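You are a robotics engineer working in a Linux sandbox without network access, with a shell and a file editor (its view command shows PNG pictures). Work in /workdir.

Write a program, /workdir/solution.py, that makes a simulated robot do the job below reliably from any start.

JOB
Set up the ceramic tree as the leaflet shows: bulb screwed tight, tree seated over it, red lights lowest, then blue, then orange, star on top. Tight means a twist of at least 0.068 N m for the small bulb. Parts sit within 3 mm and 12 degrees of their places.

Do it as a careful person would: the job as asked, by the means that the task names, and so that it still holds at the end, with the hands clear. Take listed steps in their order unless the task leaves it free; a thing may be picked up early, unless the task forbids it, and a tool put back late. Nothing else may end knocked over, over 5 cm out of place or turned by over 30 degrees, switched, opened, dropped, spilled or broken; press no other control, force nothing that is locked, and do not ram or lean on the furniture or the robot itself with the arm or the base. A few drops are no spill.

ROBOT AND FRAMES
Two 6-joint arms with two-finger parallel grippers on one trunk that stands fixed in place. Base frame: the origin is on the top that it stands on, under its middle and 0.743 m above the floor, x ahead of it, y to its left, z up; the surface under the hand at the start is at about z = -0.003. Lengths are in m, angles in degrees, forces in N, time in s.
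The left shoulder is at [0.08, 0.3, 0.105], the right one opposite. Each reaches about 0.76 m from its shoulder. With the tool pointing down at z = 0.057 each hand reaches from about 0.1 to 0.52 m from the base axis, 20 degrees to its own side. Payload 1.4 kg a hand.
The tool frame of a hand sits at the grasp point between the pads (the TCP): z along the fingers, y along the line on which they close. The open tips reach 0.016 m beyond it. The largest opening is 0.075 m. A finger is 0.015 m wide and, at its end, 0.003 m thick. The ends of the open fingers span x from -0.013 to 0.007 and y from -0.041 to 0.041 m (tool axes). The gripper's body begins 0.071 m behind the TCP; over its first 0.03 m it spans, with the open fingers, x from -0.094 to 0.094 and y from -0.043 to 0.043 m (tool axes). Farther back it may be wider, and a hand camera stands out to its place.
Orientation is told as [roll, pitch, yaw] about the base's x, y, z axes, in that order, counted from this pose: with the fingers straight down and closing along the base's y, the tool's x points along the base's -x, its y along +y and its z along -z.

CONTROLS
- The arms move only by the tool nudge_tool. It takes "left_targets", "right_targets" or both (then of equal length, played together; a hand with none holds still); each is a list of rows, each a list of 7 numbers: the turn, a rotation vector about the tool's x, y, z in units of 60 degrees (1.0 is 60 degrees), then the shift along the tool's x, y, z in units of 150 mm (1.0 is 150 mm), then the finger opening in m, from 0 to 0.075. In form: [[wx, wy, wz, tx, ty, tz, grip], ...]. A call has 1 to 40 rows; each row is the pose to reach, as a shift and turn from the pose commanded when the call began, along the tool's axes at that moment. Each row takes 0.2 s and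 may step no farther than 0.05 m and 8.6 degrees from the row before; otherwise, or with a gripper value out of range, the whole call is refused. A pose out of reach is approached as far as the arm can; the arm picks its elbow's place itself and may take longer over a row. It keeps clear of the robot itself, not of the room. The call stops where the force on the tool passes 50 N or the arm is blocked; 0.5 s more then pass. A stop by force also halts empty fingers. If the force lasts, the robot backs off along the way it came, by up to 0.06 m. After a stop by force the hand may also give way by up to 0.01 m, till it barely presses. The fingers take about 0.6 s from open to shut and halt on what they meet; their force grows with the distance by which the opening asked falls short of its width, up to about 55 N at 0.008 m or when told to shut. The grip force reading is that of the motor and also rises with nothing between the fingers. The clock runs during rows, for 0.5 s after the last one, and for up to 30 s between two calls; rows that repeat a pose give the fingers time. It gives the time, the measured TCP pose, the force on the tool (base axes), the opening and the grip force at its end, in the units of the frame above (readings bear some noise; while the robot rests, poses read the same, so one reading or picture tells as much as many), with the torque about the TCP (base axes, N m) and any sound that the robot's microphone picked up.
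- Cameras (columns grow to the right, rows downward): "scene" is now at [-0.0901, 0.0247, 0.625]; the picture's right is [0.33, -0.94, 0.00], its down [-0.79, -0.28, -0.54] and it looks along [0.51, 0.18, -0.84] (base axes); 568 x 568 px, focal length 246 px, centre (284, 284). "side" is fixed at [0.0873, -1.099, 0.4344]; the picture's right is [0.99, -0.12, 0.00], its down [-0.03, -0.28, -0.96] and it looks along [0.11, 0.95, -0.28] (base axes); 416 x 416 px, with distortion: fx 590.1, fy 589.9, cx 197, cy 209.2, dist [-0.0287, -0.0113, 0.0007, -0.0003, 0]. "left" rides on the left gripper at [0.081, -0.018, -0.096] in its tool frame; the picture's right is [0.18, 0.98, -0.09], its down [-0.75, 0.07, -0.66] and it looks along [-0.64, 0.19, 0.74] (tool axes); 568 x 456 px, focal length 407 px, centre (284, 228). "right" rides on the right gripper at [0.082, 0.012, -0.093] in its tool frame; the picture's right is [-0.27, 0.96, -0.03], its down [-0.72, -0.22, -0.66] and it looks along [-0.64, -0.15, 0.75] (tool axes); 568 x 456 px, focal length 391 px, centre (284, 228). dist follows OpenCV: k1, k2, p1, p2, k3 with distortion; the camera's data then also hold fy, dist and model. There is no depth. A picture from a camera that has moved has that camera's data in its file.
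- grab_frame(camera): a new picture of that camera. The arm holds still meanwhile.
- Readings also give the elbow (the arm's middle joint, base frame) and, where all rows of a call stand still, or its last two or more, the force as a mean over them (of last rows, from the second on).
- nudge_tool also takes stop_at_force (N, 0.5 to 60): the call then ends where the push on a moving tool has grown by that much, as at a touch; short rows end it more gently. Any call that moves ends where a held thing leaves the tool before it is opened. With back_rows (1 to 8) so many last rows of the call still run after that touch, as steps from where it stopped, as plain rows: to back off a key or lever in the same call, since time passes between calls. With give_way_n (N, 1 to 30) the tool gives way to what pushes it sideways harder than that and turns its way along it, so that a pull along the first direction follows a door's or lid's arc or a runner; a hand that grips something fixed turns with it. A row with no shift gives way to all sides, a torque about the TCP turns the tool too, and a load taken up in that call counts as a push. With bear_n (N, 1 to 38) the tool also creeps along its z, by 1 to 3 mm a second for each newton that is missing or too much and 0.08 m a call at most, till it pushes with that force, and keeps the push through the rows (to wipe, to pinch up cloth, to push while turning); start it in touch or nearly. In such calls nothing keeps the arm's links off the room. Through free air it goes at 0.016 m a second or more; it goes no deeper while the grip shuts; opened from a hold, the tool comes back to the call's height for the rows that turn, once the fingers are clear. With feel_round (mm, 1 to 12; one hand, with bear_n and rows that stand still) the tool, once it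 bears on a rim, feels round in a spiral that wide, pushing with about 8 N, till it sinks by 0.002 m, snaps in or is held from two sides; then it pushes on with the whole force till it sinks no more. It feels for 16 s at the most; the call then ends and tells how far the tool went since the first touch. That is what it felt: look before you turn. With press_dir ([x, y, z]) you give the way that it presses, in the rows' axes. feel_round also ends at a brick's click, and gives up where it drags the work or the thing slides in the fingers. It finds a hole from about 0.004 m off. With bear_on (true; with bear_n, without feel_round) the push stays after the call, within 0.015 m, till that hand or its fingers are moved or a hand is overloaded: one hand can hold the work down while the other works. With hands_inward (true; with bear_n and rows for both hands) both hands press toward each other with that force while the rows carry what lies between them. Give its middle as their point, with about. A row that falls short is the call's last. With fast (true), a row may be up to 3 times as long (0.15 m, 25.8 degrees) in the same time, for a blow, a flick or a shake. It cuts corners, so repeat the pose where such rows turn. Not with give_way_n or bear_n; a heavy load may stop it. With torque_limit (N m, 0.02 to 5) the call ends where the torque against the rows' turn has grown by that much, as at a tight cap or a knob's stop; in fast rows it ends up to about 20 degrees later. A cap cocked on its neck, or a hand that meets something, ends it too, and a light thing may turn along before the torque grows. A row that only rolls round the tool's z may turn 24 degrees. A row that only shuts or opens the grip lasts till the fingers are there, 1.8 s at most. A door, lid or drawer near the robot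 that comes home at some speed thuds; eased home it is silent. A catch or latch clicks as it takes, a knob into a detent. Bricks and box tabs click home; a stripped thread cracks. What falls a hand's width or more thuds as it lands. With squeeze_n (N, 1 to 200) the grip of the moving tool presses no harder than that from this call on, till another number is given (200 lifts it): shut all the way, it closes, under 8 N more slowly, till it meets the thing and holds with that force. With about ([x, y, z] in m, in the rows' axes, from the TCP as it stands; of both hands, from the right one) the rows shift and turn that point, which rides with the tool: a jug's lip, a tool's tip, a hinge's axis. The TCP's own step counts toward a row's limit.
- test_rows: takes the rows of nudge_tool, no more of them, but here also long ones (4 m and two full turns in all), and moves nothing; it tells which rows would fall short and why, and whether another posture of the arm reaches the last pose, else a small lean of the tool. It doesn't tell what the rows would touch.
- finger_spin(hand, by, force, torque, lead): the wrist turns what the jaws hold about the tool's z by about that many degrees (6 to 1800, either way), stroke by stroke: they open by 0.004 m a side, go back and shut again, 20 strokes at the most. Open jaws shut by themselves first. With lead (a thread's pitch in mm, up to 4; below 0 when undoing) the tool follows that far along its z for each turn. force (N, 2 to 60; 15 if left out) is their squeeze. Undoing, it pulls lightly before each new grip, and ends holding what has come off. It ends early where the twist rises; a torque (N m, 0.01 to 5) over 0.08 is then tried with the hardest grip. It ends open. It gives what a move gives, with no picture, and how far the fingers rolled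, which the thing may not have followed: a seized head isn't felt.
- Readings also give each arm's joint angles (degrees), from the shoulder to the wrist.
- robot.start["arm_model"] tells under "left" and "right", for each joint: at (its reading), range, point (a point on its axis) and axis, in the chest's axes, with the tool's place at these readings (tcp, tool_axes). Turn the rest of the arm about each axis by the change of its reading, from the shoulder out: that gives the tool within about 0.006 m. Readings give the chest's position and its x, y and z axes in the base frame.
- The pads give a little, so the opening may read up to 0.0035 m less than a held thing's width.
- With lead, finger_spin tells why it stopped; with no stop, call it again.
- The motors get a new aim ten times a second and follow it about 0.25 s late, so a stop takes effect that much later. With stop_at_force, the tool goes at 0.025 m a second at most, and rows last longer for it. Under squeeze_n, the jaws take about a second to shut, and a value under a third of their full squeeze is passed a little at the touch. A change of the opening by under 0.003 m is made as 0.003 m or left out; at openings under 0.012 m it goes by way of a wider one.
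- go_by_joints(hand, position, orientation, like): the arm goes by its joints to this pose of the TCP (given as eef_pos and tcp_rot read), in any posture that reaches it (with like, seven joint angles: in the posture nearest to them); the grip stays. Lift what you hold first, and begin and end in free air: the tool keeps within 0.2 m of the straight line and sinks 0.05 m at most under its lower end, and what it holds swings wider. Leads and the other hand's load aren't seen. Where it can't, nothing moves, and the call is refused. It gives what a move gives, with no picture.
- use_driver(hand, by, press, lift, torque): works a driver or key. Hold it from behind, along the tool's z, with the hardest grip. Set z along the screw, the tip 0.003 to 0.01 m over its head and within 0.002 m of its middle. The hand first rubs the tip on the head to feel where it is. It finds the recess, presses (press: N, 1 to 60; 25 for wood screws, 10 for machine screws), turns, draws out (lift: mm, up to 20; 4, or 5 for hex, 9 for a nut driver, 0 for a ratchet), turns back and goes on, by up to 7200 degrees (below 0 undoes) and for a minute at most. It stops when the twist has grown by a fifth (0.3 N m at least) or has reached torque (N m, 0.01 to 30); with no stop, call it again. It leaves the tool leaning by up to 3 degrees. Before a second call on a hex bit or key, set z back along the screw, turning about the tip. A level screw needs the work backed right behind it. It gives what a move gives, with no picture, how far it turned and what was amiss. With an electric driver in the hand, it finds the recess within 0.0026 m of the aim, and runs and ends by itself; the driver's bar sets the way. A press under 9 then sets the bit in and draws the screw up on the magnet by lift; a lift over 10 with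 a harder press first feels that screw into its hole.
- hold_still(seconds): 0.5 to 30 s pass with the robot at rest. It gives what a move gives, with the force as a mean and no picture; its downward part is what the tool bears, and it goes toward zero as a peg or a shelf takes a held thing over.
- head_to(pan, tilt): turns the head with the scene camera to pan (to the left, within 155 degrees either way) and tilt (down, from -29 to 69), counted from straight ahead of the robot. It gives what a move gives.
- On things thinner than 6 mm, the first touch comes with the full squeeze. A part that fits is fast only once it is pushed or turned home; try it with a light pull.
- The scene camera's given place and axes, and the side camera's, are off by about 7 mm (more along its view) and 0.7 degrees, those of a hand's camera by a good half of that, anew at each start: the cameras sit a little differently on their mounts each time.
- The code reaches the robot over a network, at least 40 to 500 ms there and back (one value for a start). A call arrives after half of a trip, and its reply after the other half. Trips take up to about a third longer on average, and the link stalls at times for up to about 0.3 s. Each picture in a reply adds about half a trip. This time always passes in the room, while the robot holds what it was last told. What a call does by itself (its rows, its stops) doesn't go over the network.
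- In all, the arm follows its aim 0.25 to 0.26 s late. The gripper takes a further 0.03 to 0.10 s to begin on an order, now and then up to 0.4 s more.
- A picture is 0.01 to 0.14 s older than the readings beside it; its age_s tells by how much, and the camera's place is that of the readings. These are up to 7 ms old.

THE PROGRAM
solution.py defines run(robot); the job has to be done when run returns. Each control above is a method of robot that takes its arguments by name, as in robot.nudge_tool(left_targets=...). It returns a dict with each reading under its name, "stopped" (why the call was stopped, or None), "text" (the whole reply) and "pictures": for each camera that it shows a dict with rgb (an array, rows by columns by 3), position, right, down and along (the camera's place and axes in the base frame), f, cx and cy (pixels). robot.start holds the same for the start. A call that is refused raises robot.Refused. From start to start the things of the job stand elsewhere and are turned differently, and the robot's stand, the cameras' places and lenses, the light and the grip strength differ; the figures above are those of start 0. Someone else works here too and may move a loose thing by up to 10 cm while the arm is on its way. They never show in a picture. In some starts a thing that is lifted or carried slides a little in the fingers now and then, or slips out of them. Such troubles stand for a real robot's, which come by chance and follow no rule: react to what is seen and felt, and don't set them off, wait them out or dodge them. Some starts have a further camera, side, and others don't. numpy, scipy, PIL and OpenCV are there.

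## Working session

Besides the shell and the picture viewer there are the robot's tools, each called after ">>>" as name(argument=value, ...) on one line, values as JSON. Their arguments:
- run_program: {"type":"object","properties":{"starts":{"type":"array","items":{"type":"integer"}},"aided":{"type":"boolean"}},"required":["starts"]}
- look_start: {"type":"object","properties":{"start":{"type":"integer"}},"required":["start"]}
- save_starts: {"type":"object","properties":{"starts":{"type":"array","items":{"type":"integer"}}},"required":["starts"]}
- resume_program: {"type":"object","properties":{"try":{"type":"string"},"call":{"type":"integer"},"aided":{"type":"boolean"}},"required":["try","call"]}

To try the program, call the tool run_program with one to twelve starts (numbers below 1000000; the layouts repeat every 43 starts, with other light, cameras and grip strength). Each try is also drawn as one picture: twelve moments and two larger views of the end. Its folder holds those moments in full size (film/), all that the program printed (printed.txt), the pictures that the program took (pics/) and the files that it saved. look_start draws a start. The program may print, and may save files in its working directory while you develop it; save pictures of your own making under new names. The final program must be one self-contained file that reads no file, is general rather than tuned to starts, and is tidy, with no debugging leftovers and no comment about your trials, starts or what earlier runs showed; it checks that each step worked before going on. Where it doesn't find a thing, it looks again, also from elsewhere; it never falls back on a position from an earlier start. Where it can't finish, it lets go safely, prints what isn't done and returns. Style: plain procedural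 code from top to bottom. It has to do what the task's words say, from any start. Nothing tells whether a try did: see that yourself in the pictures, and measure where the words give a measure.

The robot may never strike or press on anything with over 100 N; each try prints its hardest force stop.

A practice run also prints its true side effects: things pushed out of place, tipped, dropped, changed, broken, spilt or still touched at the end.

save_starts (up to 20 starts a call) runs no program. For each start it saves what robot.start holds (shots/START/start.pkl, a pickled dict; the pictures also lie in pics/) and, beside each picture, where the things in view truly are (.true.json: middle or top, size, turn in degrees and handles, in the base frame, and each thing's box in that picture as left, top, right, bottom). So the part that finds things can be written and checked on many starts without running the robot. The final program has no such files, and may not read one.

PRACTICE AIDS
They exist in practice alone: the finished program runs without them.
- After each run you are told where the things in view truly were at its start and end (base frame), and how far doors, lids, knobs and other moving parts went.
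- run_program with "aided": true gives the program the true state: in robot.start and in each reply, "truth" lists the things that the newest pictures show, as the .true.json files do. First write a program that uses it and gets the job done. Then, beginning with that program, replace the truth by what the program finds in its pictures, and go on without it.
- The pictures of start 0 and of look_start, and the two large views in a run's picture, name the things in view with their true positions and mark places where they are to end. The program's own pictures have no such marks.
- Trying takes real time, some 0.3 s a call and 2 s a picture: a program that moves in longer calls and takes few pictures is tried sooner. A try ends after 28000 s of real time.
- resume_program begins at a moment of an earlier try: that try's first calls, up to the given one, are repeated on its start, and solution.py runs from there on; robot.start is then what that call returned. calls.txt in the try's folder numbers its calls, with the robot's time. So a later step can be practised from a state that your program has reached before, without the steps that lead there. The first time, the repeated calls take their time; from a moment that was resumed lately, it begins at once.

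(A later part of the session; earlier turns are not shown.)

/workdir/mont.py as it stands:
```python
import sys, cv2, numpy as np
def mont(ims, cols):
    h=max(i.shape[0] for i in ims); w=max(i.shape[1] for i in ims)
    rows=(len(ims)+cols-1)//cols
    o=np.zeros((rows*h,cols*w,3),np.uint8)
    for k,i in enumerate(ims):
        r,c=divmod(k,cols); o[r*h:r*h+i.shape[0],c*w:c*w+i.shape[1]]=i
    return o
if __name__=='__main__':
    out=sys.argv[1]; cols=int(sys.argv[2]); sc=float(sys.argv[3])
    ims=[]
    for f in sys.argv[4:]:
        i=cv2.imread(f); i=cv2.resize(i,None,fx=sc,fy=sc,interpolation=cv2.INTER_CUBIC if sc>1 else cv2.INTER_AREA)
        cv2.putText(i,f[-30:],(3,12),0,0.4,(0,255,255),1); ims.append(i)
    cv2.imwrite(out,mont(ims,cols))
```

```bash
cd /workdir && cp -r src src_035 && python fin.py && cp final.py solution.py && python -c "import solution" && grep -n -i "S\.log\|snap\|traceback\|DEV\|open(\|pickle\|imwrite\|truth\|trial\|earlier run\|start [0-9]\|print(" solution.py; sed -n 1,60p solution.py; grep -n "#" solution.py | cut -c1-170
```

```text
tree_guesses unused {'score'}
never read set()
long [] blank 0 lines 2744
2727:    print("Not done: " + ", ".join(undone) if undone else "The tree is set up.")
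2742:            print("Mishap:", trouble)
"""Sets up the ceramic tree: bulb, tree, red, blue and orange lights, star.

The head camera finds the big things and the hands' cameras find the small ones, by fitting known shapes to the
pictures. Each part is taken and seated under the cameras' eyes; what slips or moves is searched for and done again.
"""
import contextlib
import functools
import itertools

import cv2
import numpy as np
from scipy import ndimage
from scipy.optimize import linear_sum_assignment
from scipy.spatial import ConvexHull
from scipy.spatial.transform import Rotation

MM = 0.001
DEG = np.pi / 180
UP = np.array([0.0, 0.0, 1.0])
SIDE = {"left": 1, "right": -1}
OTHER = {"left": "right", "right": "left"}


class Record:
    """Some named values."""

    def __init__(self, **values):
        vars(self).update(values)


class Trouble(Exception):
    """A step did not go as planned."""


S = Record()  # all that is known about the robot and the room


# ---------------------------------------------------------------- geometry

def unit(v):
    return np.asarray(v) / (np.linalg.norm(v, axis=-1, keepdims=True) + 1e-12)


def wrap(angle, period=2 * np.pi):
    return (angle + period / 2) % period - period / 2


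def turn(axis, angle):
    """4x4 turn(s) about the x, y or z axis (0, 1, 2)."""
    angle = np.asarray(angle, float)
    T = np.zeros(angle.shape + (4, 4))
    i, j = (axis + 1) % 3, (axis + 2) % 3
    T[..., axis, axis] = T[..., 3, 3] = 1
    T[..., i, i] = T[..., j, j] = np.cos(angle)
    T[..., j, i] = np.sin(angle)
    T[..., i, j] = -T[..., j, i]
    return T


def shift(x, y, z):
35:S = Record()  # all that is known about the robot and the room
38:# ---------------------------------------------------------------- geometry
116:# ---------------------------------------------------------------- the arms
117:# Joint angles are kept in radians, with the same signs for both arms.
119:TOOL = shift(0.044, 0, 0.1663)  # from the wrist's centre to the TCP
175:# ---------------------------------------------------------------- shapes
176:# Each thing is a set of convex parts, in mm from its foot. The set's true size is measured as one factor.
204:BRANCHES = [(0, 50, 66, 33), (45, 94, 53, 22), (90, 136, 38, 14), (134, 163, 24, 10)]  # two heights, two radii
205:BOARD = np.array([87.9, 94.9, 15.2])  # half its width and depth, and its height
213:# Half of each thing's width where it is held.
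268:# ---------------------------------------------------------------- keeping clear
269:# The arm is a set of balls; the room is a list of rods, boxes and upright cones.
289:# One finger as balls in mm: x, distance from the pad, z, radius.
307:    balls[:, 3] += 0.02 * length(balls[:, [0, 2]] - (0, 0.014))  # the farther from the tips, the less exactly it goes
401:REACH = np.array([0.45, 0.45, 0.4, 0.27, 0.2, 0.14])  # how far the hand goes for a radian of each joint
455:# ---------------------------------------------------------------- fitting shapes to pictures
457:# Weights on log red, green and blue that make a colour stand out from what is round it.
627:    x = np.r_[rough_fit(view, edges, T, doubt), 0]  # the move, and how many pixels too wide bright things look
648:# ---------------------------------------------------------------- what is where
649:# One Kalman filter holds the faults of the arms and cameras, the table's height, the size of the set
650:# and the pose of each thing. Every outline that is found in a picture improves all of them.
654:DRIFT = np.array([0.12, 0.1, 0.1, 0.15, 0.15, 0.2]) * DEG  # joint faults that change with the posture
810:                   misses=0, backing=0.0,  # pictures against its place, and the evidence for its way round
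811:                   tries=0, failed=[], missed=[])  # mishaps, and the grips that failed to take it or to seat it
881:    new_unknowns([5 * MM, 0.045], [-5 * MM, 1])  # the table's height and the set's size
911:# ---------------------------------------------------------------- looking
991:    depth = (0.002 if big else 0.02) * middle @ poses[0, :3, :3]  # gloss makes its seeming size unsure
1030:# ---------------------------------------------------------------- moving
1031:# A joint stops short of its aim because of friction. That lag is learnt and added to each aim.
1033:STIFFNESS = np.array([80, 85, 52, 10, 10, 10])  # N m for a radian
1094:            for each in SIDE:  # a stop sets back the aims of both arms
1164:# ---------------------------------------------------------------- finding the big things with the head camera
1166:GRID = np.stack(np.mgrid[-0.1:0.85:0.006, -0.7:0.8:0.006, :1], -1)[:, :, 0]  # places all over the table
1167:CARD = turn(1, 28 * DEG)  # the leaflet leans back from its lower edge
1329:# ---------------------------------------------------------------- getting about and looking with the hands
1487:        depth = 0.015 if eye == thing.on and thing.kind in LIGHTS else 0.1  # its own hand's camera can't judge that
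1524:    if len(around) > 1 and not any(view.shown[thing] for thing in around):  # the camera itself may be elsewhere
1562:# ---------------------------------------------------------------- finding things with the hands' cameras
1607:            possible = np.r_[True, gap_at(places[1:], solids_of(the("tree"))) < 0.03]  # on the table or on the tree
1647:WARM = ("red", "orange")  # under a colour cast one may pass for the other
1818:# ---------------------------------------------------------------- choosing how to hold a thing and where to take it
1819:# A hold is the tool's pose in the thing's frame. Costs are in rough units; inf means that it can't be done.
1821:LIFT = {"tree": 0.07, "star": 0.022, "bulb": 0.024, **dict.fromkeys(LIGHTS, 0.022)}  # how far it goes straight up
1823:TO_TAKE, TO_LET_GO = 0.010, 0.006  # how much wider than a thing the fingers open
1824:STAR_SPAN = 44.1  # between its two side points
1836:    spots = {  # height on the thing, turn about it, x and z of the point between the pads, cost
1845:        end_on = np.exp(-((lean - 36) / 20) ** 2) * (kind in LENGTH)  # the camera would look along its axis
1890:        if kind == "tree":  # a wrist that leans far to one side would tilt it on the way
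1892:    flat = np.maximum(angle_between(tools[..., :3, 2], -UP) / DEG - 55, 0)  # from the side a hole is harder to hit
1951:        for hand, tool in thing.failed:  # what went wrong before is not tried again so soon
1955:    for place, costs in zip(places, giving):  # a seat has to be filled, however awkward it is
2073:    holds = ending_at(holds.reshape(-1, 4, 4), 32 * MM * size())  # on the square that keys the tree
2077:        upset = 2 * abs(yaw) + 1500 * length(way) ** 2  # it should stay as near as can be to where it stands
2105:# ---------------------------------------------------------------- taking and putting
2265:# Where a hole is tried for, in mm toward the camera and across.
2301:                guided = k >= len(steps) - 2 and length(miss[:2]) < (2.5 if presses else 5)  # held by its place
2306:                    return guided and kind not in STEPS and lift - miss[2] < 5.5  # a stem that is half in slides home
2417:        thing.failed.append((hand, pose_of(thing) @ move.hold))  # until it is done
2423:# ---------------------------------------------------------------- screwing the bulb in
2425:TIGHT = 0.068  # N m
2426:HOME, PITCH = 29.3, 2.8  # the height of the bulb's foot on the base when it is home, and its thread's pitch (mm)
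2485:    idle = twist_on(hand, 8)  # what the wrist's own friction shows as
2494:        wanted = TIGHT + (0.045 if hard else 0.07)  # with a margin for the readings' noise
2497:            if twist_on(hand, 0) - idle > wanted + 0.02:  # going on would only drag the base round
2500:        twist = twist_on(hand, 2) - idle  # read at once, as it fades when the pads creep
2510:        if enough:  # it binds before it is down: back out and start the thread anew
2520:    base.sure = False  # it may have turned with the bulb
2525:# ---------------------------------------------------------------- the job
2555:    if thing.kind == "bulb":  # anywhere along its thread
2577:        if thing.on in all_of("tree", "base"):  # it may still be there, so the arms go on keeping clear of it
2638:MISSES = 3  # so many pictures in a row against a thing's place call for a closer look
```

>>> run_program(starts=[30,31,32,33,34,35])

```text
start 30: the program ran to its end; ended at 1687 s after 1064 calls; force stops 0; side effects: none; picture: runs/035_start30/film.png
truly, at the start (base frame, m): tree base middle [0.299, 0.202, 0.016], turned -100.0 degrees; ceramic tree middle [0.346, 0.38, 0.087], turned 33.0 degrees; peg light middle [0.291, -0.061, 0.019], turned -96.0 degrees; peg light middle [0.381, -0.259, 0.001], turned 25.0 degrees; peg light middle [0.234, 0.021, 0.014], turned 44.0 degrees; peg light middle [0.241, -0.174, 0.014], turned 162.0 degrees; peg light middle [0.273, 0.052, 0.001], turned -4.0 degrees; peg light middle [0.422, 0.004, 0.014], turned 43.0 degrees; peg light middle [0.309, 0.041, 0.001], turned 177.0 degrees; peg light middle [0.342, 0.008, 0.014], turned -119.0 degrees; peg light middle [0.326, -0.216, 0.001], turned 164.0 degrees; peg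 light middle [0.253, -0.015, 0.019], turned 93.0 degrees; peg light middle [0.413, -0.114, 0.014], turned 67.0 degrees; peg light middle [0.328, -0.107, 0.019], turned 76.0 degrees; star middle [0.379, -0.112, 0.031], turned 108.0 degrees; small bulb middle [0.44, 0.053, 0.006], turned -63.0 degrees
truly, at the end (base frame, m): tree base middle [0.299, 0.202, 0.016], turned -100.0 degrees; ceramic tree middle [0.3, 0.202, 0.117], turned -10.0 degrees; peg light middle [0.358, 0.243, 0.052], turned 119.0 degrees; peg light middle [0.242, 0.161, 0.052], turned -1.0 degrees; peg light middle [0.26, 0.26, 0.052], turned 62.0 degrees; peg light middle [0.34, 0.144, 0.052], turned -162.0 degrees; peg light middle [0.244, 0.212, 0.097], turned -87.0 degrees; peg light middle [0.311, 0.258, 0.097], turned -72.0 degrees; peg light middle [0.29, 0.146, 0.097], turned 150.0 degrees; peg light middle [0.356, 0.192, 0.097], turned -15.0 degrees; peg light middle [0.324, 0.168, 0.142], turned -49.0 degrees; peg light middle [0.335, 0.226, 0.142], turned 106.0 degrees; peg light middle [0.266, 0.178, 0.142], turned -180.0 degrees; peg light middle [0.276, 0.236, 0.142], turned 43.0 degrees; star middle [0.3, 0.201, 0.23], turned 168.0 degrees; small bulb middle [0.299, 0.202, 0.052], turned -71.0 degrees
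Mishap: the bulb has moved
Mishap: the right hand was stopped
The tree is set up.

start 31: the program ran to its end; ended at 1575 s after 857 calls; force stops 0; side effects: none; picture: runs/035_start31/film.png
truly, at the start (base frame, m): tree base middle [0.276, 0.057, 0.016], turned -118.0 degrees; ceramic tree middle [0.284, 0.272, 0.085], turned 62.0 degrees; peg light middle [0.217, -0.092, 0.014], turned 85.0 degrees; peg light middle [0.214, -0.211, 0.019], turned -28.0 degrees; peg light middle [0.184, -0.093, 0.014], turned -142.0 degrees; peg light middle [0.181, -0.283, 0.014], turned -133.0 degrees; peg light middle [0.178, -0.167, 0.019], turned -153.0 degrees; peg light middle [0.263, -0.134, 0.019], turned 5.0 degrees; peg light middle [0.251, -0.255, 0.019], turned 46.0 degrees; peg light middle [0.33, -0.283, 0.014], turned -158.0 degrees; peg light middle [0.17, -0.247, 0.019], turned 162.0 degrees; peg light middle [0.218, -0.171, 0.019], turned 71.0 degrees; peg light middle [0.222, -0.13, 0.019], turned -35.0 degrees; peg light middle [0.282, -0.323, 0.001], turned 10.0 degrees; star middle [0.304, -0.22, 0.03], turned 52.0 degrees; small bulb middle [0.312, -0.139, 0.025], turned 144.0 degrees
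truly, at the end (base frame, m): tree base middle [0.276, 0.057, 0.016], turned -119.0 degrees; ceramic tree middle [0.276, 0.056, 0.114], turned 62.0 degrees; peg light middle [0.342, 0.076, 0.05], turned -135.0 degrees; peg light middle [0.295, -0.009, 0.05], turned 105.0 degrees; peg light middle [0.256, 0.122, 0.05], turned -124.0 degrees; peg light middle [0.21, 0.036, 0.05], turned 128.0 degrees; peg light middle [0.25, 0.008, 0.094], turned -155.0 degrees; peg light middle [0.302, 0.105, 0.094], turned -104.0 degrees; peg light middle [0.227, 0.083, 0.094], turned 65.0 degrees; peg light middle [0.324, 0.03, 0.094], turned 152.0 degrees; peg light middle [0.315, 0.068, 0.137], turned 176.0 degrees; peg light middle [0.287, 0.017, 0.137], turned 51.0 degrees; peg light middle [0.264, 0.095, 0.137], turned -27.0 degrees; peg light middle [0.237, 0.045, 0.137], turned 145.0 degrees; star middle [0.275, 0.056, 0.223], turned 64.0 degrees; small bulb middle [0.276, 0.057, 0.05], turned 114.0 degrees
The tree is set up.

start 32: the program ran to its end; ended at 1647 s after 1089 calls; force stops 0; side effects: none; picture: runs/035_start32/film.png
truly, at the start (base frame, m): tree base middle [0.279, 0.176, 0.014], turned 128.0 degrees; ceramic tree middle [0.323, 0.435, 0.09], turned 130.0 degrees; peg light middle [0.256, -0.009, 0.018], turned -43.0 degrees; peg light middle [0.274, 0.067, -0.002], turned -3.0 degrees; peg light middle [0.25, -0.097, 0.018], turned 146.0 degrees; peg light middle [0.472, -0.019, -0.002], turned -107.0 degrees; peg light middle [0.247, -0.142, 0.018], turned -34.0 degrees; peg light middle [0.187, 0.014, -0.002], turned -92.0 degrees; peg light middle [0.303, -0.206, -0.001], turned -164.0 degrees; peg light middle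 [0.342, -0.059, 0.018], turned -28.0 degrees; peg light middle [0.253, -0.053, 0.018], turned -108.0 degrees; peg light middle [0.349, 0.049, -0.002], turned 170.0 degrees; peg light middle [0.307, 0.06, -0.002], turned 174.0 degrees; peg light middle [0.248, -0.213, -0.002], turned -7.0 degrees; star middle [0.393, -0.107, 0.03], turned 95.0 degrees; small bulb middle [0.399, -0.018, 0.025], turned 172.0 degrees
truly, at the end (base frame, m): tree base middle [0.279, 0.176, 0.014], turned 128.0 degrees; ceramic tree middle [0.28, 0.175, 0.122], turned 128.0 degrees; peg light middle [0.205, 0.184, 0.053], turned -49.0 degrees; peg light middle [0.289, 0.249, 0.053], turned -89.0 degrees; peg light middle [0.354, 0.166, 0.053], turned -9.0 degrees; peg light middle [0.27, 0.1, 0.053], turned 18.0 degrees; peg light middle [0.243, 0.222, 0.1], turned -38.0 degrees; peg light middle [0.232, 0.138, 0.1], turned 78.0 degrees; peg light middle [0.317, 0.127, 0.1], turned 82.0 degrees; peg light middle [0.327, 0.212, 0.1], turned -174.0 degrees; peg light middle [0.236, 0.18, 0.148], turned -93.0 degrees; peg light middle [0.285, 0.219, 0.148], turned 84.0 degrees; peg light middle [0.324, 0.17, 0.148], turned -141.0 degrees; peg light middle [0.274, 0.131, 0.148], turned -100.0 degrees; star middle [0.279, 0.175, 0.242], turned 127.0 degrees; small bulb middle [0.279, 0.176, 0.052], turned -105.0 degrees
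Mishap: the left hand was stopped
The tree is set up.

start 33: the program ran to its end; ended at 1424 s after 809 calls; force stops 0; side effects: none; picture: runs/035_start33/film.png
truly, at the start (base frame, m): tree base middle [0.333, 0.108, 0.019], turned -72.0 degrees; ceramic tree middle [0.264, 0.355, 0.092], turned -166.0 degrees; peg light middle [0.239, -0.044, 0.017], turned -104.0 degrees; peg light middle [0.283, -0.158, 0.022], turned -148.0 degrees; peg light middle [0.275, -0.116, 0.022], turned 57.0 degrees; peg light middle [0.288, -0.264, 0.003], turned 8.0 degrees; peg light middle [0.36, -0.102, 0.022], turned -33.0 degrees; peg light middle [0.314, -0.032, 0.017], turned -53.0 degrees; peg light middle [0.391, -0.243, 0.003], turned 11.0 degrees; peg light middle [0.325, -0.151, 0.022], turned -69.0 degrees; peg light middle [0.29, -0.2, 0.022], turned -96.0 degrees; peg light middle [0.318, -0.109, 0.022], turned 4.0 degrees; peg light middle [0.28, -0.036, 0.017], turned -169.0 degrees; peg light middle [0.451, -0.145, 0.017], turned -110.0 degrees; star middle [0.418, -0.135, 0.034], turned 62.0 degrees; small bulb middle [0.404, -0.051, 0.029], turned -94.0 degrees
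truly, at the end (base frame, m): tree base middle [0.333, 0.108, 0.019], turned -72.0 degrees; ceramic tree middle [0.334, 0.107, 0.122], turned 107.0 degrees; peg light middle [0.271, 0.141, 0.056], turned -57.0 degrees; peg light middle [0.3, 0.043, 0.056], turned -58.0 degrees; peg light middle [0.368, 0.171, 0.056], turned -54.0 degrees; peg light middle [0.397, 0.073, 0.056], turned -135.0 degrees; peg light middle [0.278, 0.09, 0.101], turned 131.0 degrees; peg light middle [0.39, 0.124, 0.101], turned 69.0 degrees; peg light middle [0.35, 0.051, 0.101], turned -115.0 degrees; peg light middle [0.317, 0.163, 0.101], turned -42.0 degrees; peg light middle [0.297, 0.127, 0.147], turned -94.0 degrees; peg light middle [0.354, 0.144, 0.147], turned 41.0 degrees; peg light middle [0.371, 0.086, 0.147], turned -108.0 degrees; peg light middle [0.314, 0.069, 0.147], turned -178.0 degrees; star middle [0.334, 0.107, 0.237], turned 17.0 degrees; small bulb middle [0.333, 0.108, 0.055], turned 7.0 degrees
Mishap: the fingers don't get round the bulb
The tree is set up.

start 34: the program ran to its end; ended at 1409 s after 838 calls; force stops 0; side effects: none; picture: runs/035_start34/film.png
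truly, at the start (base frame, m): tree base middle [0.25, 0.033, 0.01], turned -102.0 degrees; ceramic tree middle [0.409, 0.188, 0.077], turned -109.0 degrees; peg light middle [0.219, -0.329, 0.009], turned 97.0 degrees; peg light middle [0.225, -0.17, 0.013], turned -71.0 degrees; peg light middle [0.289, -0.152, 0.009], turned 89.0 degrees; peg light middle [0.308, -0.125, 0.009], turned 37.0 degrees; peg light middle [0.232, -0.134, 0.009], turned 89.0 degrees; peg light middle [0.206, -0.247, 0.013], turned 123.0 degrees; peg light middle [0.149, -0.313, 0.009], turned -104.0 degrees; peg light middle [0.168, -0.238, 0.013], turned -15.0 degrees; peg light middle [0.258, -0.38, 0.009], turned -177.0 degrees; peg light middle [0.327, -0.254, 0.009], turned -20.0 degrees; peg light middle [0.193, -0.122, 0.009], turned 57.0 degrees; peg light middle [0.356, -0.16, 0.009], turned -169.0 degrees; star middle [0.291, -0.267, 0.024], turned -49.0 degrees; small bulb middle [0.31, -0.191, 0.019], turned 151.0 degrees
truly, at the end (base frame, m): tree base middle [0.25, 0.033, 0.01], turned -102.0 degrees; ceramic tree middle [0.25, 0.032, 0.106], turned 167.0 degrees; peg light middle [0.286, -0.025, 0.044], turned 159.0 degrees; peg light middle [0.194, -0.004, 0.044], turned -12.0 degrees; peg light middle [0.215, 0.088, 0.044], turned 150.0 degrees; peg light middle [0.307, 0.067, 0.044], turned 37.0 degrees; peg light middle [0.198, 0.043, 0.086], turned 4.0 degrees; peg light middle [0.238, -0.02, 0.086], turned 114.0 degrees; peg light middle [0.303, 0.02, 0.086], turned -88.0 degrees; peg light middle [0.262, 0.084, 0.086], turned -18.0 degrees; peg light middle [0.271, -0.002, 0.129], turned -97.0 degrees; peg light middle [0.284, 0.052, 0.129], turned -60.0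 degrees; peg light middle [0.217, 0.01, 0.129], turned 4.0 degrees; peg light middle [0.229, 0.065, 0.129], turned -123.0 degrees; star middle [0.25, 0.032, 0.212], turned -14.0 degrees; small bulb middle [0.25, 0.033, 0.044], turned -29.0 degrees
Mishap: the tree is not seen where it was
The tree is set up.

start 35: the program ran to its end; ended at 1461 s after 847 calls; force stops 0; side effects: none; picture: runs/035_start35/film.png
truly, at the start (base frame, m): tree base middle [0.295, 0.107, 0.011], turned 143.0 degrees; ceramic tree middle [0.442, 0.296, 0.079], turned -41.0 degrees; peg light middle [0.292, -0.149, 0.014], turned -91.0 degrees; peg light middle [0.342, -0.276, 0.01], turned 63.0 degrees; peg light middle [0.272, -0.07, 0.01], turned -93.0 degrees; peg light middle [0.412, -0.165, 0.01], turned -14.0 degrees; peg light middle [0.39, -0.275, 0.01], turned 96.0 degrees; peg light middle [0.238, -0.219, 0.014], turned 51.0 degrees; peg light middle [0.246, -0.18, 0.014], turned 175.0 degrees; peg light middle [0.299, -0.11, 0.014], turned -93.0 degrees; peg light middle [0.307, -0.025, 0.01], turned -137.0 degrees; peg light middle [0.337, -0.118, 0.014], turned 151.0 degrees; peg light middle [0.404, -0.226, 0.01], turned 19.0 degrees; star middle [0.37, -0.204, 0.025], turned 47.0 degrees; small bulb middle [0.429, -0.108, 0.001], turned 105.0 degrees; peg board middle [0.307, -0.172, -0.001], turned -101.0 degrees
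truly, at the end (base frame, m): tree base middle [0.295, 0.107, 0.011], turned 143.0 degrees; ceramic tree middle [0.295, 0.106, 0.107], turned -127.0 degrees; peg light middle [0.361, 0.115, 0.045], turned 126.0 degrees; peg light middle [0.304, 0.04, 0.045], turned 114.0 degrees; peg light middle [0.229, 0.097, 0.045], turned -7.0 degrees; peg light middle [0.286, 0.172, 0.045], turned -39.0 degrees; peg light middle [0.262, 0.063, 0.087], turned -162.0 degrees; peg light middle [0.253, 0.138, 0.087], turned 66.0 degrees; peg light middle [0.327, 0.149, 0.087], turned -157.0 degrees; peg light middle [0.334, 0.112, 0.13], turned 20.0 degrees; peg light middle [0.289, 0.145, 0.13], turned 155.0 degrees; peg light middle [0.256, 0.101, 0.13], turned -65.0 degrees; peg light middle [0.3, 0.067, 0.13], turned 62.0 degrees; star middle [0.294, 0.106, 0.213], turned 54.0 degrees; small bulb middle [0.295, 0.107, 0.045], turned -54.0 degrees; spray bottle middle [0.305, -0.456, 0.126], turned 21.0 degrees
The tree is set up.
```

View /workdir/runs/035_start35/film.png

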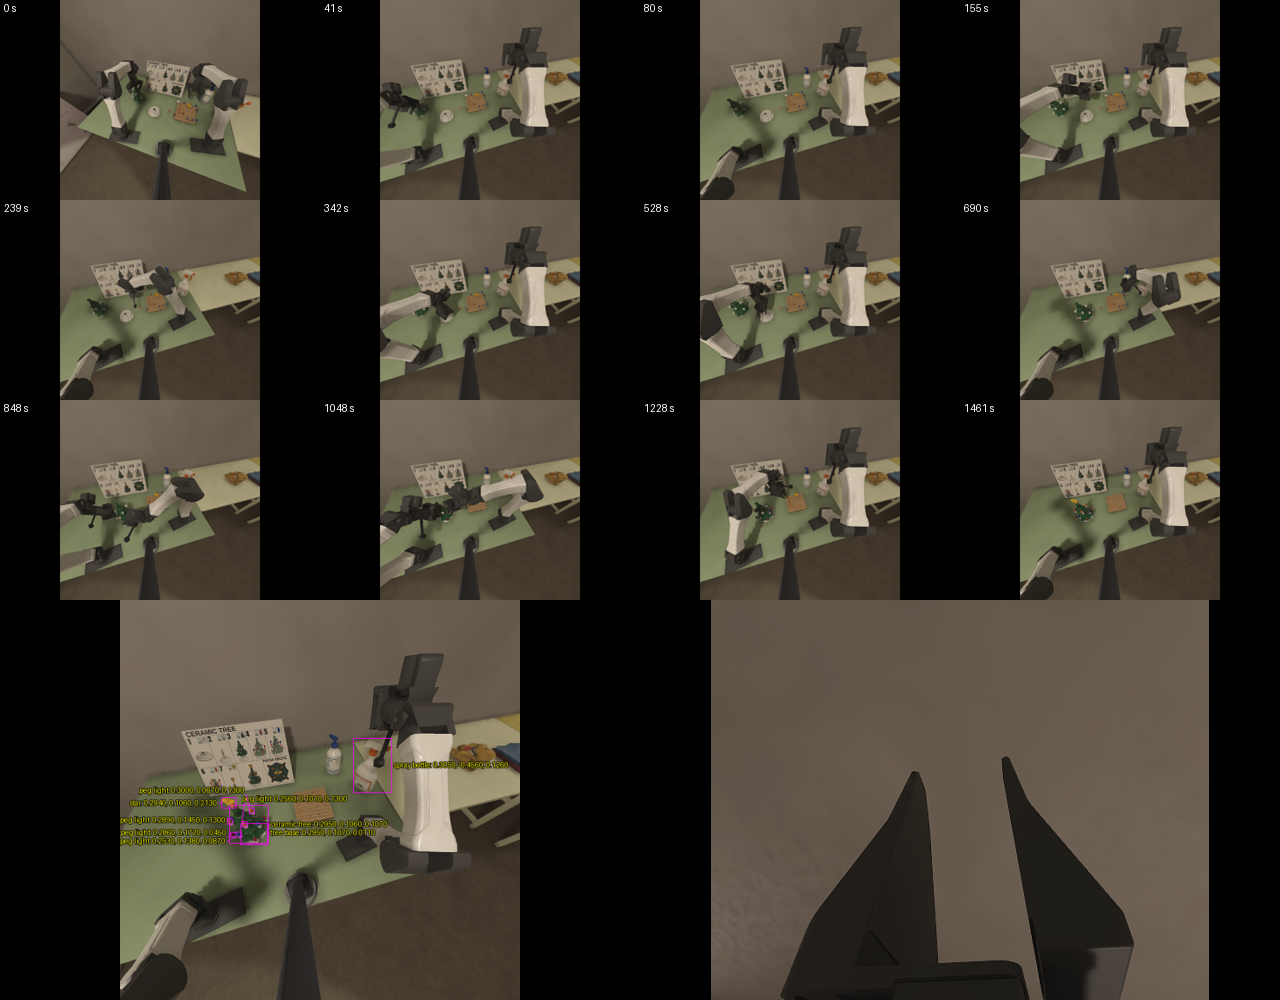

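```bash
cd /workdir; F=$(ls runs/035_start35/pics/*.png | sort -V | tail -4); echo $F; python mont.py /tmp/m.jpg 2 1.2 $F; for s in 30 32; do grep -v "nudge_tool$\|grab_frame$" runs/035_start$s/calls.txt | grep -v hold_still | head -20; done
```

```text
runs/035_start35/pics/895_left.png runs/035_start35/pics/896_right.png runs/035_start35/pics/902_right.png runs/035_start35/pics/906_left.png
2 0.9 s go_by_joints
8 7.9 s go_by_joints
15 20.4 s head_to
132 242.8 s go_by_joints
513 812.7 s go_by_joints
514 813.5 s go_by_joints
1059 1674.7 s go_by_joints
2 0.9 s go_by_joints
8 8.0 s go_by_joints
15 20.3 s head_to
56 111.3 s go_by_joints
269 452.3 s go_by_joints
270 453.1 s go_by_joints
276 462.5 s head_to
468 755.1 s go_by_joints
470 760.5 s go_by_joints
```

View /tmp/m.jpg

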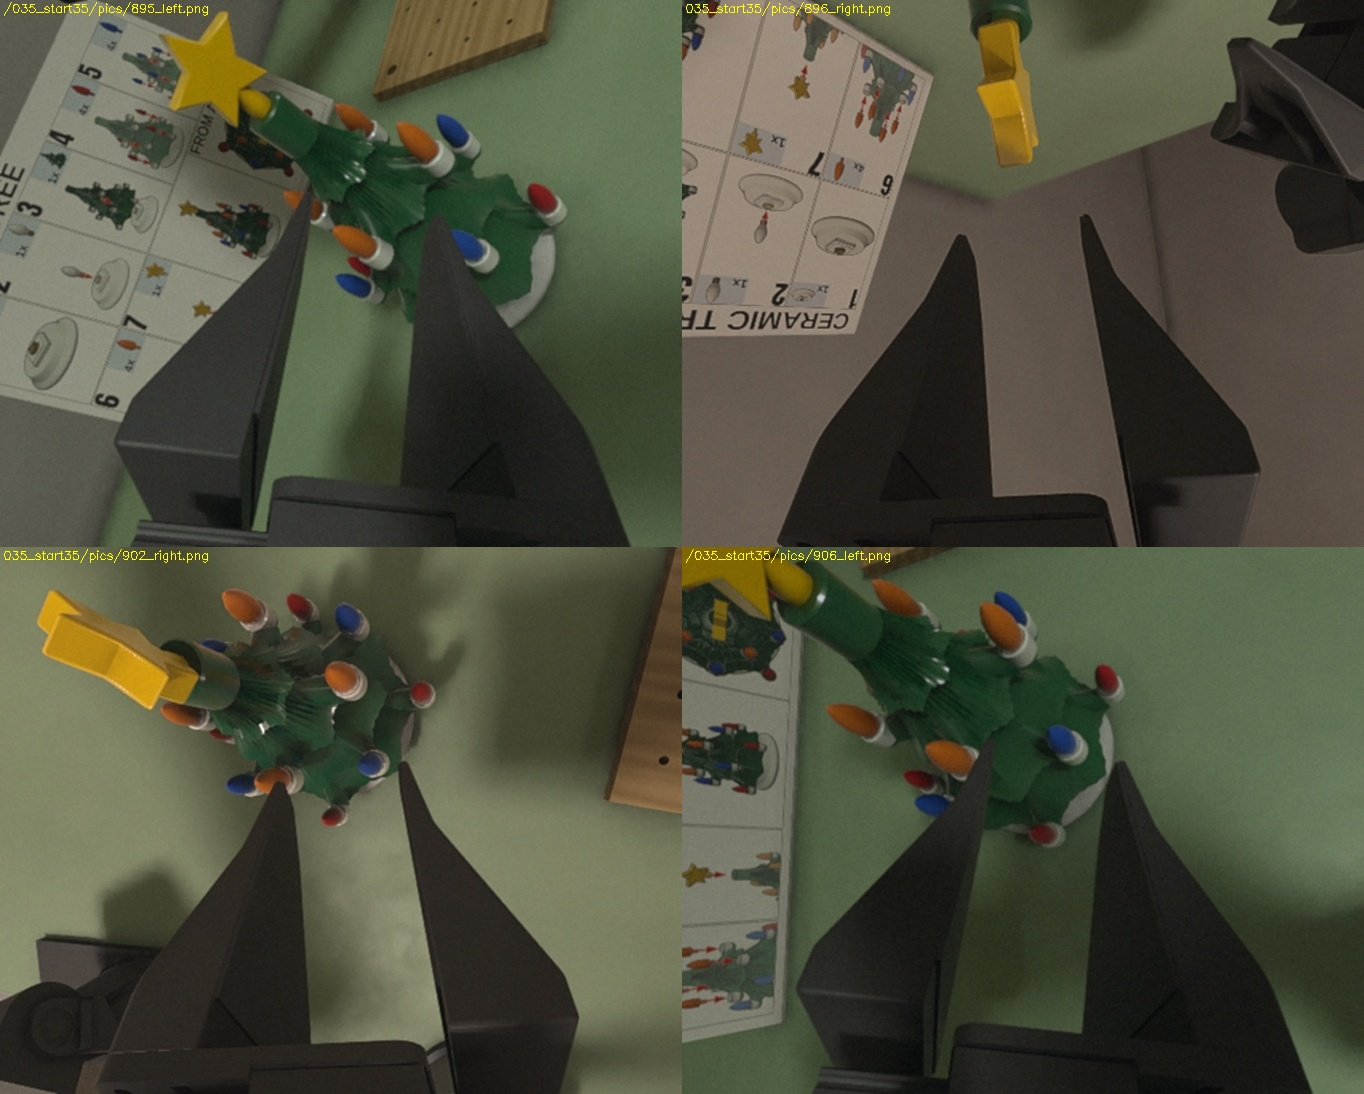

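>>> run_program(starts=[36,37,38,39,40,41,42])

```text
start 36: the program ran to its end; ended at 1478 s after 867 calls; force stops 0; side effects: none; picture: runs/036_start36/film.png
truly, at the start (base frame, m): tree base middle [0.264, 0.218, 0.015], turned 170.0 degrees; ceramic tree middle [0.213, 0.414, 0.091], turned 64.0 degrees; peg light middle [0.285, -0.012, 0.018], turned 106.0 degrees; peg light middle [0.47, -0.053, -0.001], turned 84.0 degrees; peg light middle [0.279, 0.032, 0.018], turned -28.0 degrees; peg light middle [0.383, 0.103, -0.001], turned -161.0 degrees; peg light middle [0.235, 0.026, 0.018], turned 105.0 degrees; peg light middle [0.335, -0.051, 0.018], turned -28.0 degrees; peg light middle [0.467, -0.006, 0.013], turned 166.0 degrees; peg light middle [0.265, -0.139, 0.013], turned 7.0 degrees; peg light middle [0.376, -0.185, -0.001], turned 84.0 degrees; peg light middle [0.241, -0.018, 0.018], turned 132.0 degrees; peg light middle [0.342, 0.082, 0.013], turned -21.0 degrees; peg light middle [0.329, -0.007, 0.018], turned -13.0 degrees; star middle [0.388, -0.044, 0.03], turned 178.0 degrees; small bulb middle [0.185, 0.015, 0.021], turned 153.0 degrees
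truly, at the end (base frame, m): tree base middle [0.264, 0.218, 0.015], turned 170.0 degrees; ceramic tree middle [0.265, 0.217, 0.123], turned -10.0 degrees; peg light middle [0.203, 0.173, 0.053], turned -73.0 degrees; peg light middle [0.309, 0.156, 0.053], turned 101.0 degrees; peg light middle [0.326, 0.26, 0.053], turned -19.0 degrees; peg light middle [0.222, 0.278, 0.053], turned -160.0 degrees; peg light middle [0.275, 0.276, 0.101], turned -76.0 degrees; peg light middle [0.324, 0.206, 0.101], turned 154.0 degrees; peg light middle [0.206, 0.227, 0.101], turned -118.0 degrees; peg light middle [0.254, 0.156, 0.101], turned 4.0 degrees; peg light middle [0.29, 0.18, 0.149], turned 15.0 degrees; peg light middle [0.239, 0.253, 0.149], turned -156.0 degrees; peg light middle [0.228, 0.191, 0.149], turned -80.0 degrees; peg light middle [0.301, 0.242, 0.149], turned 100.0 degrees; star middle [0.265, 0.217, 0.243], turned 169.0 degrees; small bulb middle [0.264, 0.218, 0.053], turned 133.0 degrees
The tree is set up.

start 37: the program ran to its end; ended at 2282 s after 1168 calls; force stops 0; side effects: none; picture: runs/036_start37/film.png
truly, at the start (base frame, m): tree base middle [0.238, 0.163, 0.017], turned 159.0 degrees; ceramic tree middle [0.192, 0.412, 0.09], turned -169.0 degrees; peg light middle [0.343, 0.065, 0.001], turned 13.0 degrees; peg light middle [0.303, -0.012, 0.02], turned -126.0 degrees; peg light middle [0.288, 0.033, 0.001], turned 5.0 degrees; peg light middle [0.426, -0.18, 0.001], turned 11.0 degrees; peg light middle [0.223, 0.028, 0.001], turned -169.0 degrees; peg light middle [0.32, -0.098, 0.02], turned 58.0 degrees; peg light middle [0.279, -0.216, 0.001], turned 5.0 degrees; peg light middle [0.393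, -0.199, 0.001], turned 9.0 degrees; peg light middle [0.324, -0.192, 0.001], turned -163.0 degrees; peg light middle [0.432, -0.009, 0.014], turned 87.0 degrees; peg light middle [0.475, -0.035, 0.001], turned -76.0 degrees; peg light middle [0.446, -0.082, 0.014], turned -35.0 degrees; star middle [0.415, -0.078, 0.032], turned 154.0 degrees; small bulb middle [0.383, 0.056, 0.005], turned 122.0 degrees
truly, at the end (base frame, m): tree base middle [0.238, 0.164, 0.017], turned 159.0 degrees; ceramic tree middle [0.239, 0.164, 0.121], turned 158.0 degrees; peg light middle [0.21, 0.231, 0.054], turned -139.0 degrees; peg light middle [0.171, 0.135, 0.054], turned 62.0 degrees; peg light middle [0.306, 0.192, 0.054], turned 96.0 degrees; peg light middle [0.268, 0.096, 0.054], turned -81.0 degrees; peg light middle [0.261, 0.219, 0.1], turned -121.0 degrees; peg light middle [0.216, 0.109, 0.1], turned 56.0 degrees; peg light middle [0.184, 0.186, 0.1], turned 121.0 degrees; peg light middle [0.293, 0.142, 0.1], turned -170.0 degrees; peg light middle [0.255, 0.124, 0.147], turned 10.0 degrees; peg light middle [0.222, 0.204, 0.147], turned 8.0 degrees; peg light middle [0.279, 0.18, 0.147], turned -144.0 degrees; peg light middle [0.199, 0.146, 0.147], turned 164.0 degrees; star middle [0.238, 0.163, 0.238], turned 157.0 degrees; small bulb middle [0.238, 0.164, 0.054], turned -161.0 degrees
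Mishap: the bulb has moved
The tree is set up.

start 38: the program ran to its end; ended at 1588 s after 848 calls; force stops 0; side effects: none; picture: runs/036_start38/film.png
truly, at the start (base frame, m): tree base middle [0.279, 0.048, 0.01], turned -148.0 degrees; ceramic tree middle [0.368, 0.312, 0.077], turned 73.0 degrees; peg light middle [0.297, -0.262, 0.009], turned -57.0 degrees; peg light middle [0.265, -0.179, 0.013], turned -123.0 degrees; peg light middle [0.387, -0.219, 0.009], turned -53.0 degrees; peg light middle [0.26, -0.218, 0.013], turned 70.0 degrees; peg light middle [0.394, -0.164, 0.009], turned -84.0 degrees; peg light middle [0.367, -0.075, 0.009], turned 35.0 degrees; peg light middle [0.221, -0.212, 0.013], turned 179.0 degrees; peg light middle [0.221, -0.252, 0.009], turned 39.0 degrees; peg light middle [0.298, -0.223, 0.013], turned 138.0 degrees; peg light middle [0.174, -0.235, 0.009], turned -131.0 degrees; peg light middle [0.359, -0.114, 0.01], turned 156.0 degrees; peg light middle [0.244, -0.056, 0.009], turned -125.0 degrees; star middle [0.351, -0.19, 0.024], turned 93.0 degrees; small bulb middle [0.402, -0.108, 0.001], turned 40.0 degrees
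truly, at the end (base frame, m): tree base middle [0.279, 0.051, 0.01], turned -154.0 degrees; ceramic tree middle [0.279, 0.051, 0.105], turned 26.0 degrees; peg light middle [0.258, -0.012, 0.044], turned -64.0 degrees; peg light middle [0.301, 0.114, 0.044], turned 178.0 degrees; peg light middle [0.342, 0.03, 0.044], turned -92.0 degrees; peg light middle [0.217, 0.072, 0.044], turned 160.0 degrees; peg light middle [0.232, 0.028, 0.086], turned 110.0 degrees; peg light middle [0.327, 0.075, 0.086], turned 19.0 degrees; peg light middle [0.303, 0.004, 0.086], turned -13.0 degrees; peg light middle [0.256, 0.099, 0.086], turned 53.0 degrees; peg light middle [0.266, 0.014, 0.128], turned -85.0 degrees; peg light middle [0.291, 0.089, 0.128], turned -90.0 degrees; peg light middle [0.242, 0.064, 0.128], turned -115.0 degrees; peg light middle [0.317, 0.038, 0.128], turned -53.0 degrees; star middle [0.279, 0.051, 0.21], turned 116.0 degrees; small bulb middle [0.279, 0.051, 0.044], turned -107.0 degrees
The tree is set up.

start 39: the program ran to its end; ended at 1582 s after 970 calls; force stops 0; side effects: none; picture: runs/036_start39/film.png
truly, at the start (base frame, m): tree base middle [0.416, 0.177, 0.02], turned 77.0 degrees; ceramic tree middle [0.394, 0.387, 0.097], turned 62.0 degrees; peg light middle [0.294, 0.02, 0.023], turned -48.0 degrees; peg light middle [0.34, -0.183, 0.018], turned -42.0 degrees; peg light middle [0.327, -0.035, 0.023], turned -42.0 degrees; peg light middle [0.302, -0.175, 0.018], turned 19.0 degrees; peg light middle [0.24, -0.013, 0.023], turned -6.0 degrees; peg light middle [0.251, 0.031, 0.023], turned 77.0 degrees; peg light middle [0.221, -0.157, 0.004], turned -14.0 degrees; peg light middle [0.188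, -0.141, 0.018], turned -175.0 degrees; peg light middle [0.224, 0.104, 0.018], turned 114.0 degrees; peg light middle [0.423, -0.117, 0.004], turned 72.0 degrees; peg light middle [0.359, 0.05, 0.018], turned 110.0 degrees; peg light middle [0.259, -0.161, 0.018], turned 31.0 degrees; star middle [0.369, -0.092, 0.036], turned -100.0 degrees; small bulb middle [0.468, 0.02, 0.008], turned 102.0 degrees
truly, at the end (base frame, m): tree base middle [0.416, 0.177, 0.02], turned 77.0 degrees; ceramic tree middle [0.417, 0.176, 0.129], turned -13.0 degrees; peg light middle [0.458, 0.111, 0.059], turned 5.0 degrees; peg light middle [0.352, 0.136, 0.059], turned -75.0 degrees; peg light middle [0.482, 0.216, 0.059], turned -156.0 degrees; peg light middle [0.377, 0.24, 0.059], turned -38.0 degrees; peg light middle [0.358, 0.19, 0.107], turned 122.0 degrees; peg light middle [0.431, 0.235, 0.107], turned 127.0 degrees; peg light middle [0.477, 0.162, 0.107], turned -107.0 degrees; peg light middle [0.403, 0.116, 0.107], turned 179.0 degrees; peg light middle [0.379, 0.152, 0.155], turned 146.0 degrees; peg light middle [0.441, 0.137, 0.155], turned 180.0 degrees; peg light middle [0.393, 0.214, 0.155], turned 5.0 degrees; peg light middle [0.455, 0.2, 0.155], turned 3.0 degrees; star middle [0.418, 0.176, 0.25], turned -13.0 degrees; spray bottle middle [0.444, 0.655, 0.132], turned -112.0 degrees
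The tree is set up.

start 40: the program ran to its end; ended at 1332 s after 836 calls; force stops 0; side effects: none; picture: runs/036_start40/film.png
truly, at the start (base frame, m): tree base middle [0.326, 0.313, 0.017], turned 168.0 degrees; ceramic tree middle [0.413, 0.501, 0.086], turned -91.0 degrees; peg light middle [0.312, 0.091, 0.015], turned -81.0 degrees; peg light middle [0.436, -0.043, 0.015], turned 33.0 degrees; peg light middle [0.367, 0.089, 0.015], turned 126.0 degrees; peg light middle [0.437, 0.072, 0.015], turned 2.0 degrees; peg light middle [0.248, 0.085, 0.015], turned 12.0 degrees; peg light middle [0.312, 0.055, 0.02], turned 153.0 degrees; peg light middle [0.399, -0.097, 0.015], turned -133.0 degrees; peg light middle [0.248, -0.098, 0.015], turned -74.0 degrees; peg light middle [0.366, -0.102, 0.015], turned 135.0 degrees; peg light middle [0.313, 0.015, 0.02], turned 58.0 degrees; peg light middle [0.353, 0.056, 0.02], turned -66.0 degrees; peg light middle [0.439, -0.081, 0.015], turned 17.0 degrees; star middle [0.402, -0.025, 0.031], turned 62.0 degrees; small bulb middle [0.401, 0.056, 0.026], turned 3.0 degrees
truly, at the end (base frame, m): tree base middle [0.326, 0.313, 0.017], turned 168.0 degrees; ceramic tree middle [0.325, 0.313, 0.114], turned -104.0 degrees; peg light middle [0.267, 0.278, 0.051], turned 34.0 degrees; peg light middle [0.384, 0.349, 0.051], turned 35.0 degrees; peg light middle [0.36, 0.255, 0.051], turned -170.0 degrees; peg light middle [0.29, 0.372, 0.051], turned -34.0 degrees; peg light middle [0.339, 0.366, 0.095], turned -173.0 degrees; peg light middle [0.378, 0.3, 0.095], turned -147.0 degrees; peg light middle [0.272, 0.326, 0.095], turned -69.0 degrees; peg light middle [0.313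, 0.26, 0.095], turned -57.0 degrees; peg light middle [0.305, 0.348, 0.138], turned 176.0 degrees; peg light middle [0.346, 0.279, 0.138], turned 172.0 degrees; peg light middle [0.36, 0.334, 0.138], turned 33.0 degrees; peg light middle [0.291, 0.292, 0.138], turned 47.0 degrees; star middle [0.325, 0.313, 0.223], turned 166.0 degrees; small bulb middle [0.326, 0.313, 0.051], turned -65.0 degrees
The tree is set up.

start 41: the program ran to its end; ended at 1472 s after 926 calls; force stops 0; side effects: none; picture: runs/036_start41/film.png
truly, at the start (base frame, m): tree base middle [0.256, 0.203, 0.011], turned -161.0 degrees; ceramic tree middle [0.277, 0.431, 0.081], turned -54.0 degrees; peg light middle [0.214, 0.009, 0.014], turned -106.0 degrees; peg light middle [0.247, -0.039, 0.014], turned -102.0 degrees; peg light middle [0.315, 0.028, 0.009], turned -77.0 degrees; peg light middle [0.218, -0.155, 0.009], turned -15.0 degrees; peg light middle [0.23, -0.188, 0.009], turned 133.0 degrees; peg light middle [0.305, -0.165, 0.009], turned 2.0 degrees; peg light middle [0.371, -0.064, 0.009], turned -72.0 degrees; peg light middle [0.267, -0.162, 0.009], turned -16.0 degrees; peg light middle [0.192, -0.112, 0.014], turned -31.0 degrees; peg light middle [0.24, -0.079, 0.014], turned 82.0 degrees; peg light middle [0.173, -0.177, -0.004], turned -8.0 degrees; peg light middle [0.202, 0.044, 0.009], turned -118.0 degrees; star middle [0.329, -0.095, 0.025], turned -59.0 degrees; small bulb middle [0.344, -0.015, 0.02], turned 0.0 degrees
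truly, at the end (base frame, m): tree base middle [0.255, 0.203, 0.011], turned -162.0 degrees; ceramic tree middle [0.256, 0.203, 0.11], turned -72.0 degrees; peg light middle [0.288, 0.265, 0.046], turned -7.0 degrees; peg light middle [0.319, 0.172, 0.046], turned -137.0 degrees; peg light middle [0.194, 0.234, 0.046], turned -41.0 degrees; peg light middle [0.225, 0.141, 0.046], turned -40.0 degrees; peg light middle [0.239, 0.256, 0.09], turned 119.0 degrees; peg light middle [0.204, 0.186, 0.09], turned 96.0 degrees; peg light middle [0.31, 0.221, 0.09], turned -69.0 degrees; peg light middle [0.274, 0.15, 0.09], turned 18.0 degrees; peg light middle [0.275, 0.24, 0.134], turned -31.0 degrees; peg light middle [0.219, 0.221, 0.134], turned 133.0 degrees; peg light middle [0.293, 0.184, 0.134], turned 118.0 degrees; peg light middle [0.238, 0.166, 0.134], turned -136.0 degrees; star middle [0.256, 0.202, 0.221], turned 18.0 degrees; small bulb middle [0.255, 0.203, 0.046], turned 8.0 degrees
The tree is set up.

start 42: the program ran to its end; ended at 1271 s after 829 calls; force stops 0; side effects: none; picture: runs/036_start42/film.png
truly, at the start (base frame, m): tree base middle [0.301, 0.174, 0.013], turned 14.0 degrees; ceramic tree middle [0.408, 0.343, 0.082], turned 137.0 degrees; peg light middle [0.316, 0.025, 0.011], turned -49.0 degrees; peg light middle [0.315, -0.078, 0.011], turned -62.0 degrees; peg light middle [0.152, -0.1, 0.011], turned -108.0 degrees; peg light middle [0.171, -0.068, 0.016], turned 98.0 degrees; peg light middle [0.097, -0.06, 0.011], turned -61.0 degrees; peg light middle [0.164, 0.126, 0.011], turned -32.0 degrees; peg light middle [0.176, 0.077, 0.011], turned 137.0 degrees; peg light middle [0.16, -0.012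, 0.016], turned 170.0 degrees; peg light middle [0.273, 0.055, 0.011], turned -9.0 degrees; peg light middle [0.34, -0.043, 0.011], turned -34.0 degrees; peg light middle [0.282, -0.121, 0.011], turned -157.0 degrees; peg light middle [0.229, -0.155, 0.011], turned -83.0 degrees; star middle [0.268, -0.086, 0.027], turned 55.0 degrees; small bulb middle [0.314, -0.019, 0.022], turned 106.0 degrees
truly, at the end (base frame, m): tree base middle [0.3, 0.174, 0.013], turned 14.0 degrees; ceramic tree middle [0.3, 0.174, 0.111], turned 104.0 degrees; peg light middle [0.264, 0.115, 0.047], turned -42.0 degrees; peg light middle [0.335, 0.232, 0.047], turned -29.0 degrees; peg light middle [0.358, 0.138, 0.047], turned 10.0 degrees; peg light middle [0.241, 0.21, 0.047], turned 16.0 degrees; peg light middle [0.287, 0.227, 0.091], turned 12.0 degrees; peg light middle [0.312, 0.121, 0.091], turned 36.0 degrees; peg light middle [0.246, 0.161, 0.091], turned -179.0 degrees; peg light middle [0.353, 0.187, 0.091], turned -75.0 degrees; peg light middle [0.279, 0.14, 0.134], turned -8.0 degrees; peg light middle [0.321, 0.209, 0.134], turned -83.0 degrees; peg light middle [0.334, 0.153, 0.134], turned -131.0 degrees; peg light middle [0.265, 0.196, 0.134], turned -9.0 degrees; star middle [0.299, 0.174, 0.22], turned -167.0 degrees; small bulb middle [0.3, 0.174, 0.047], turned -120.0 degrees
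The tree is set up.
```

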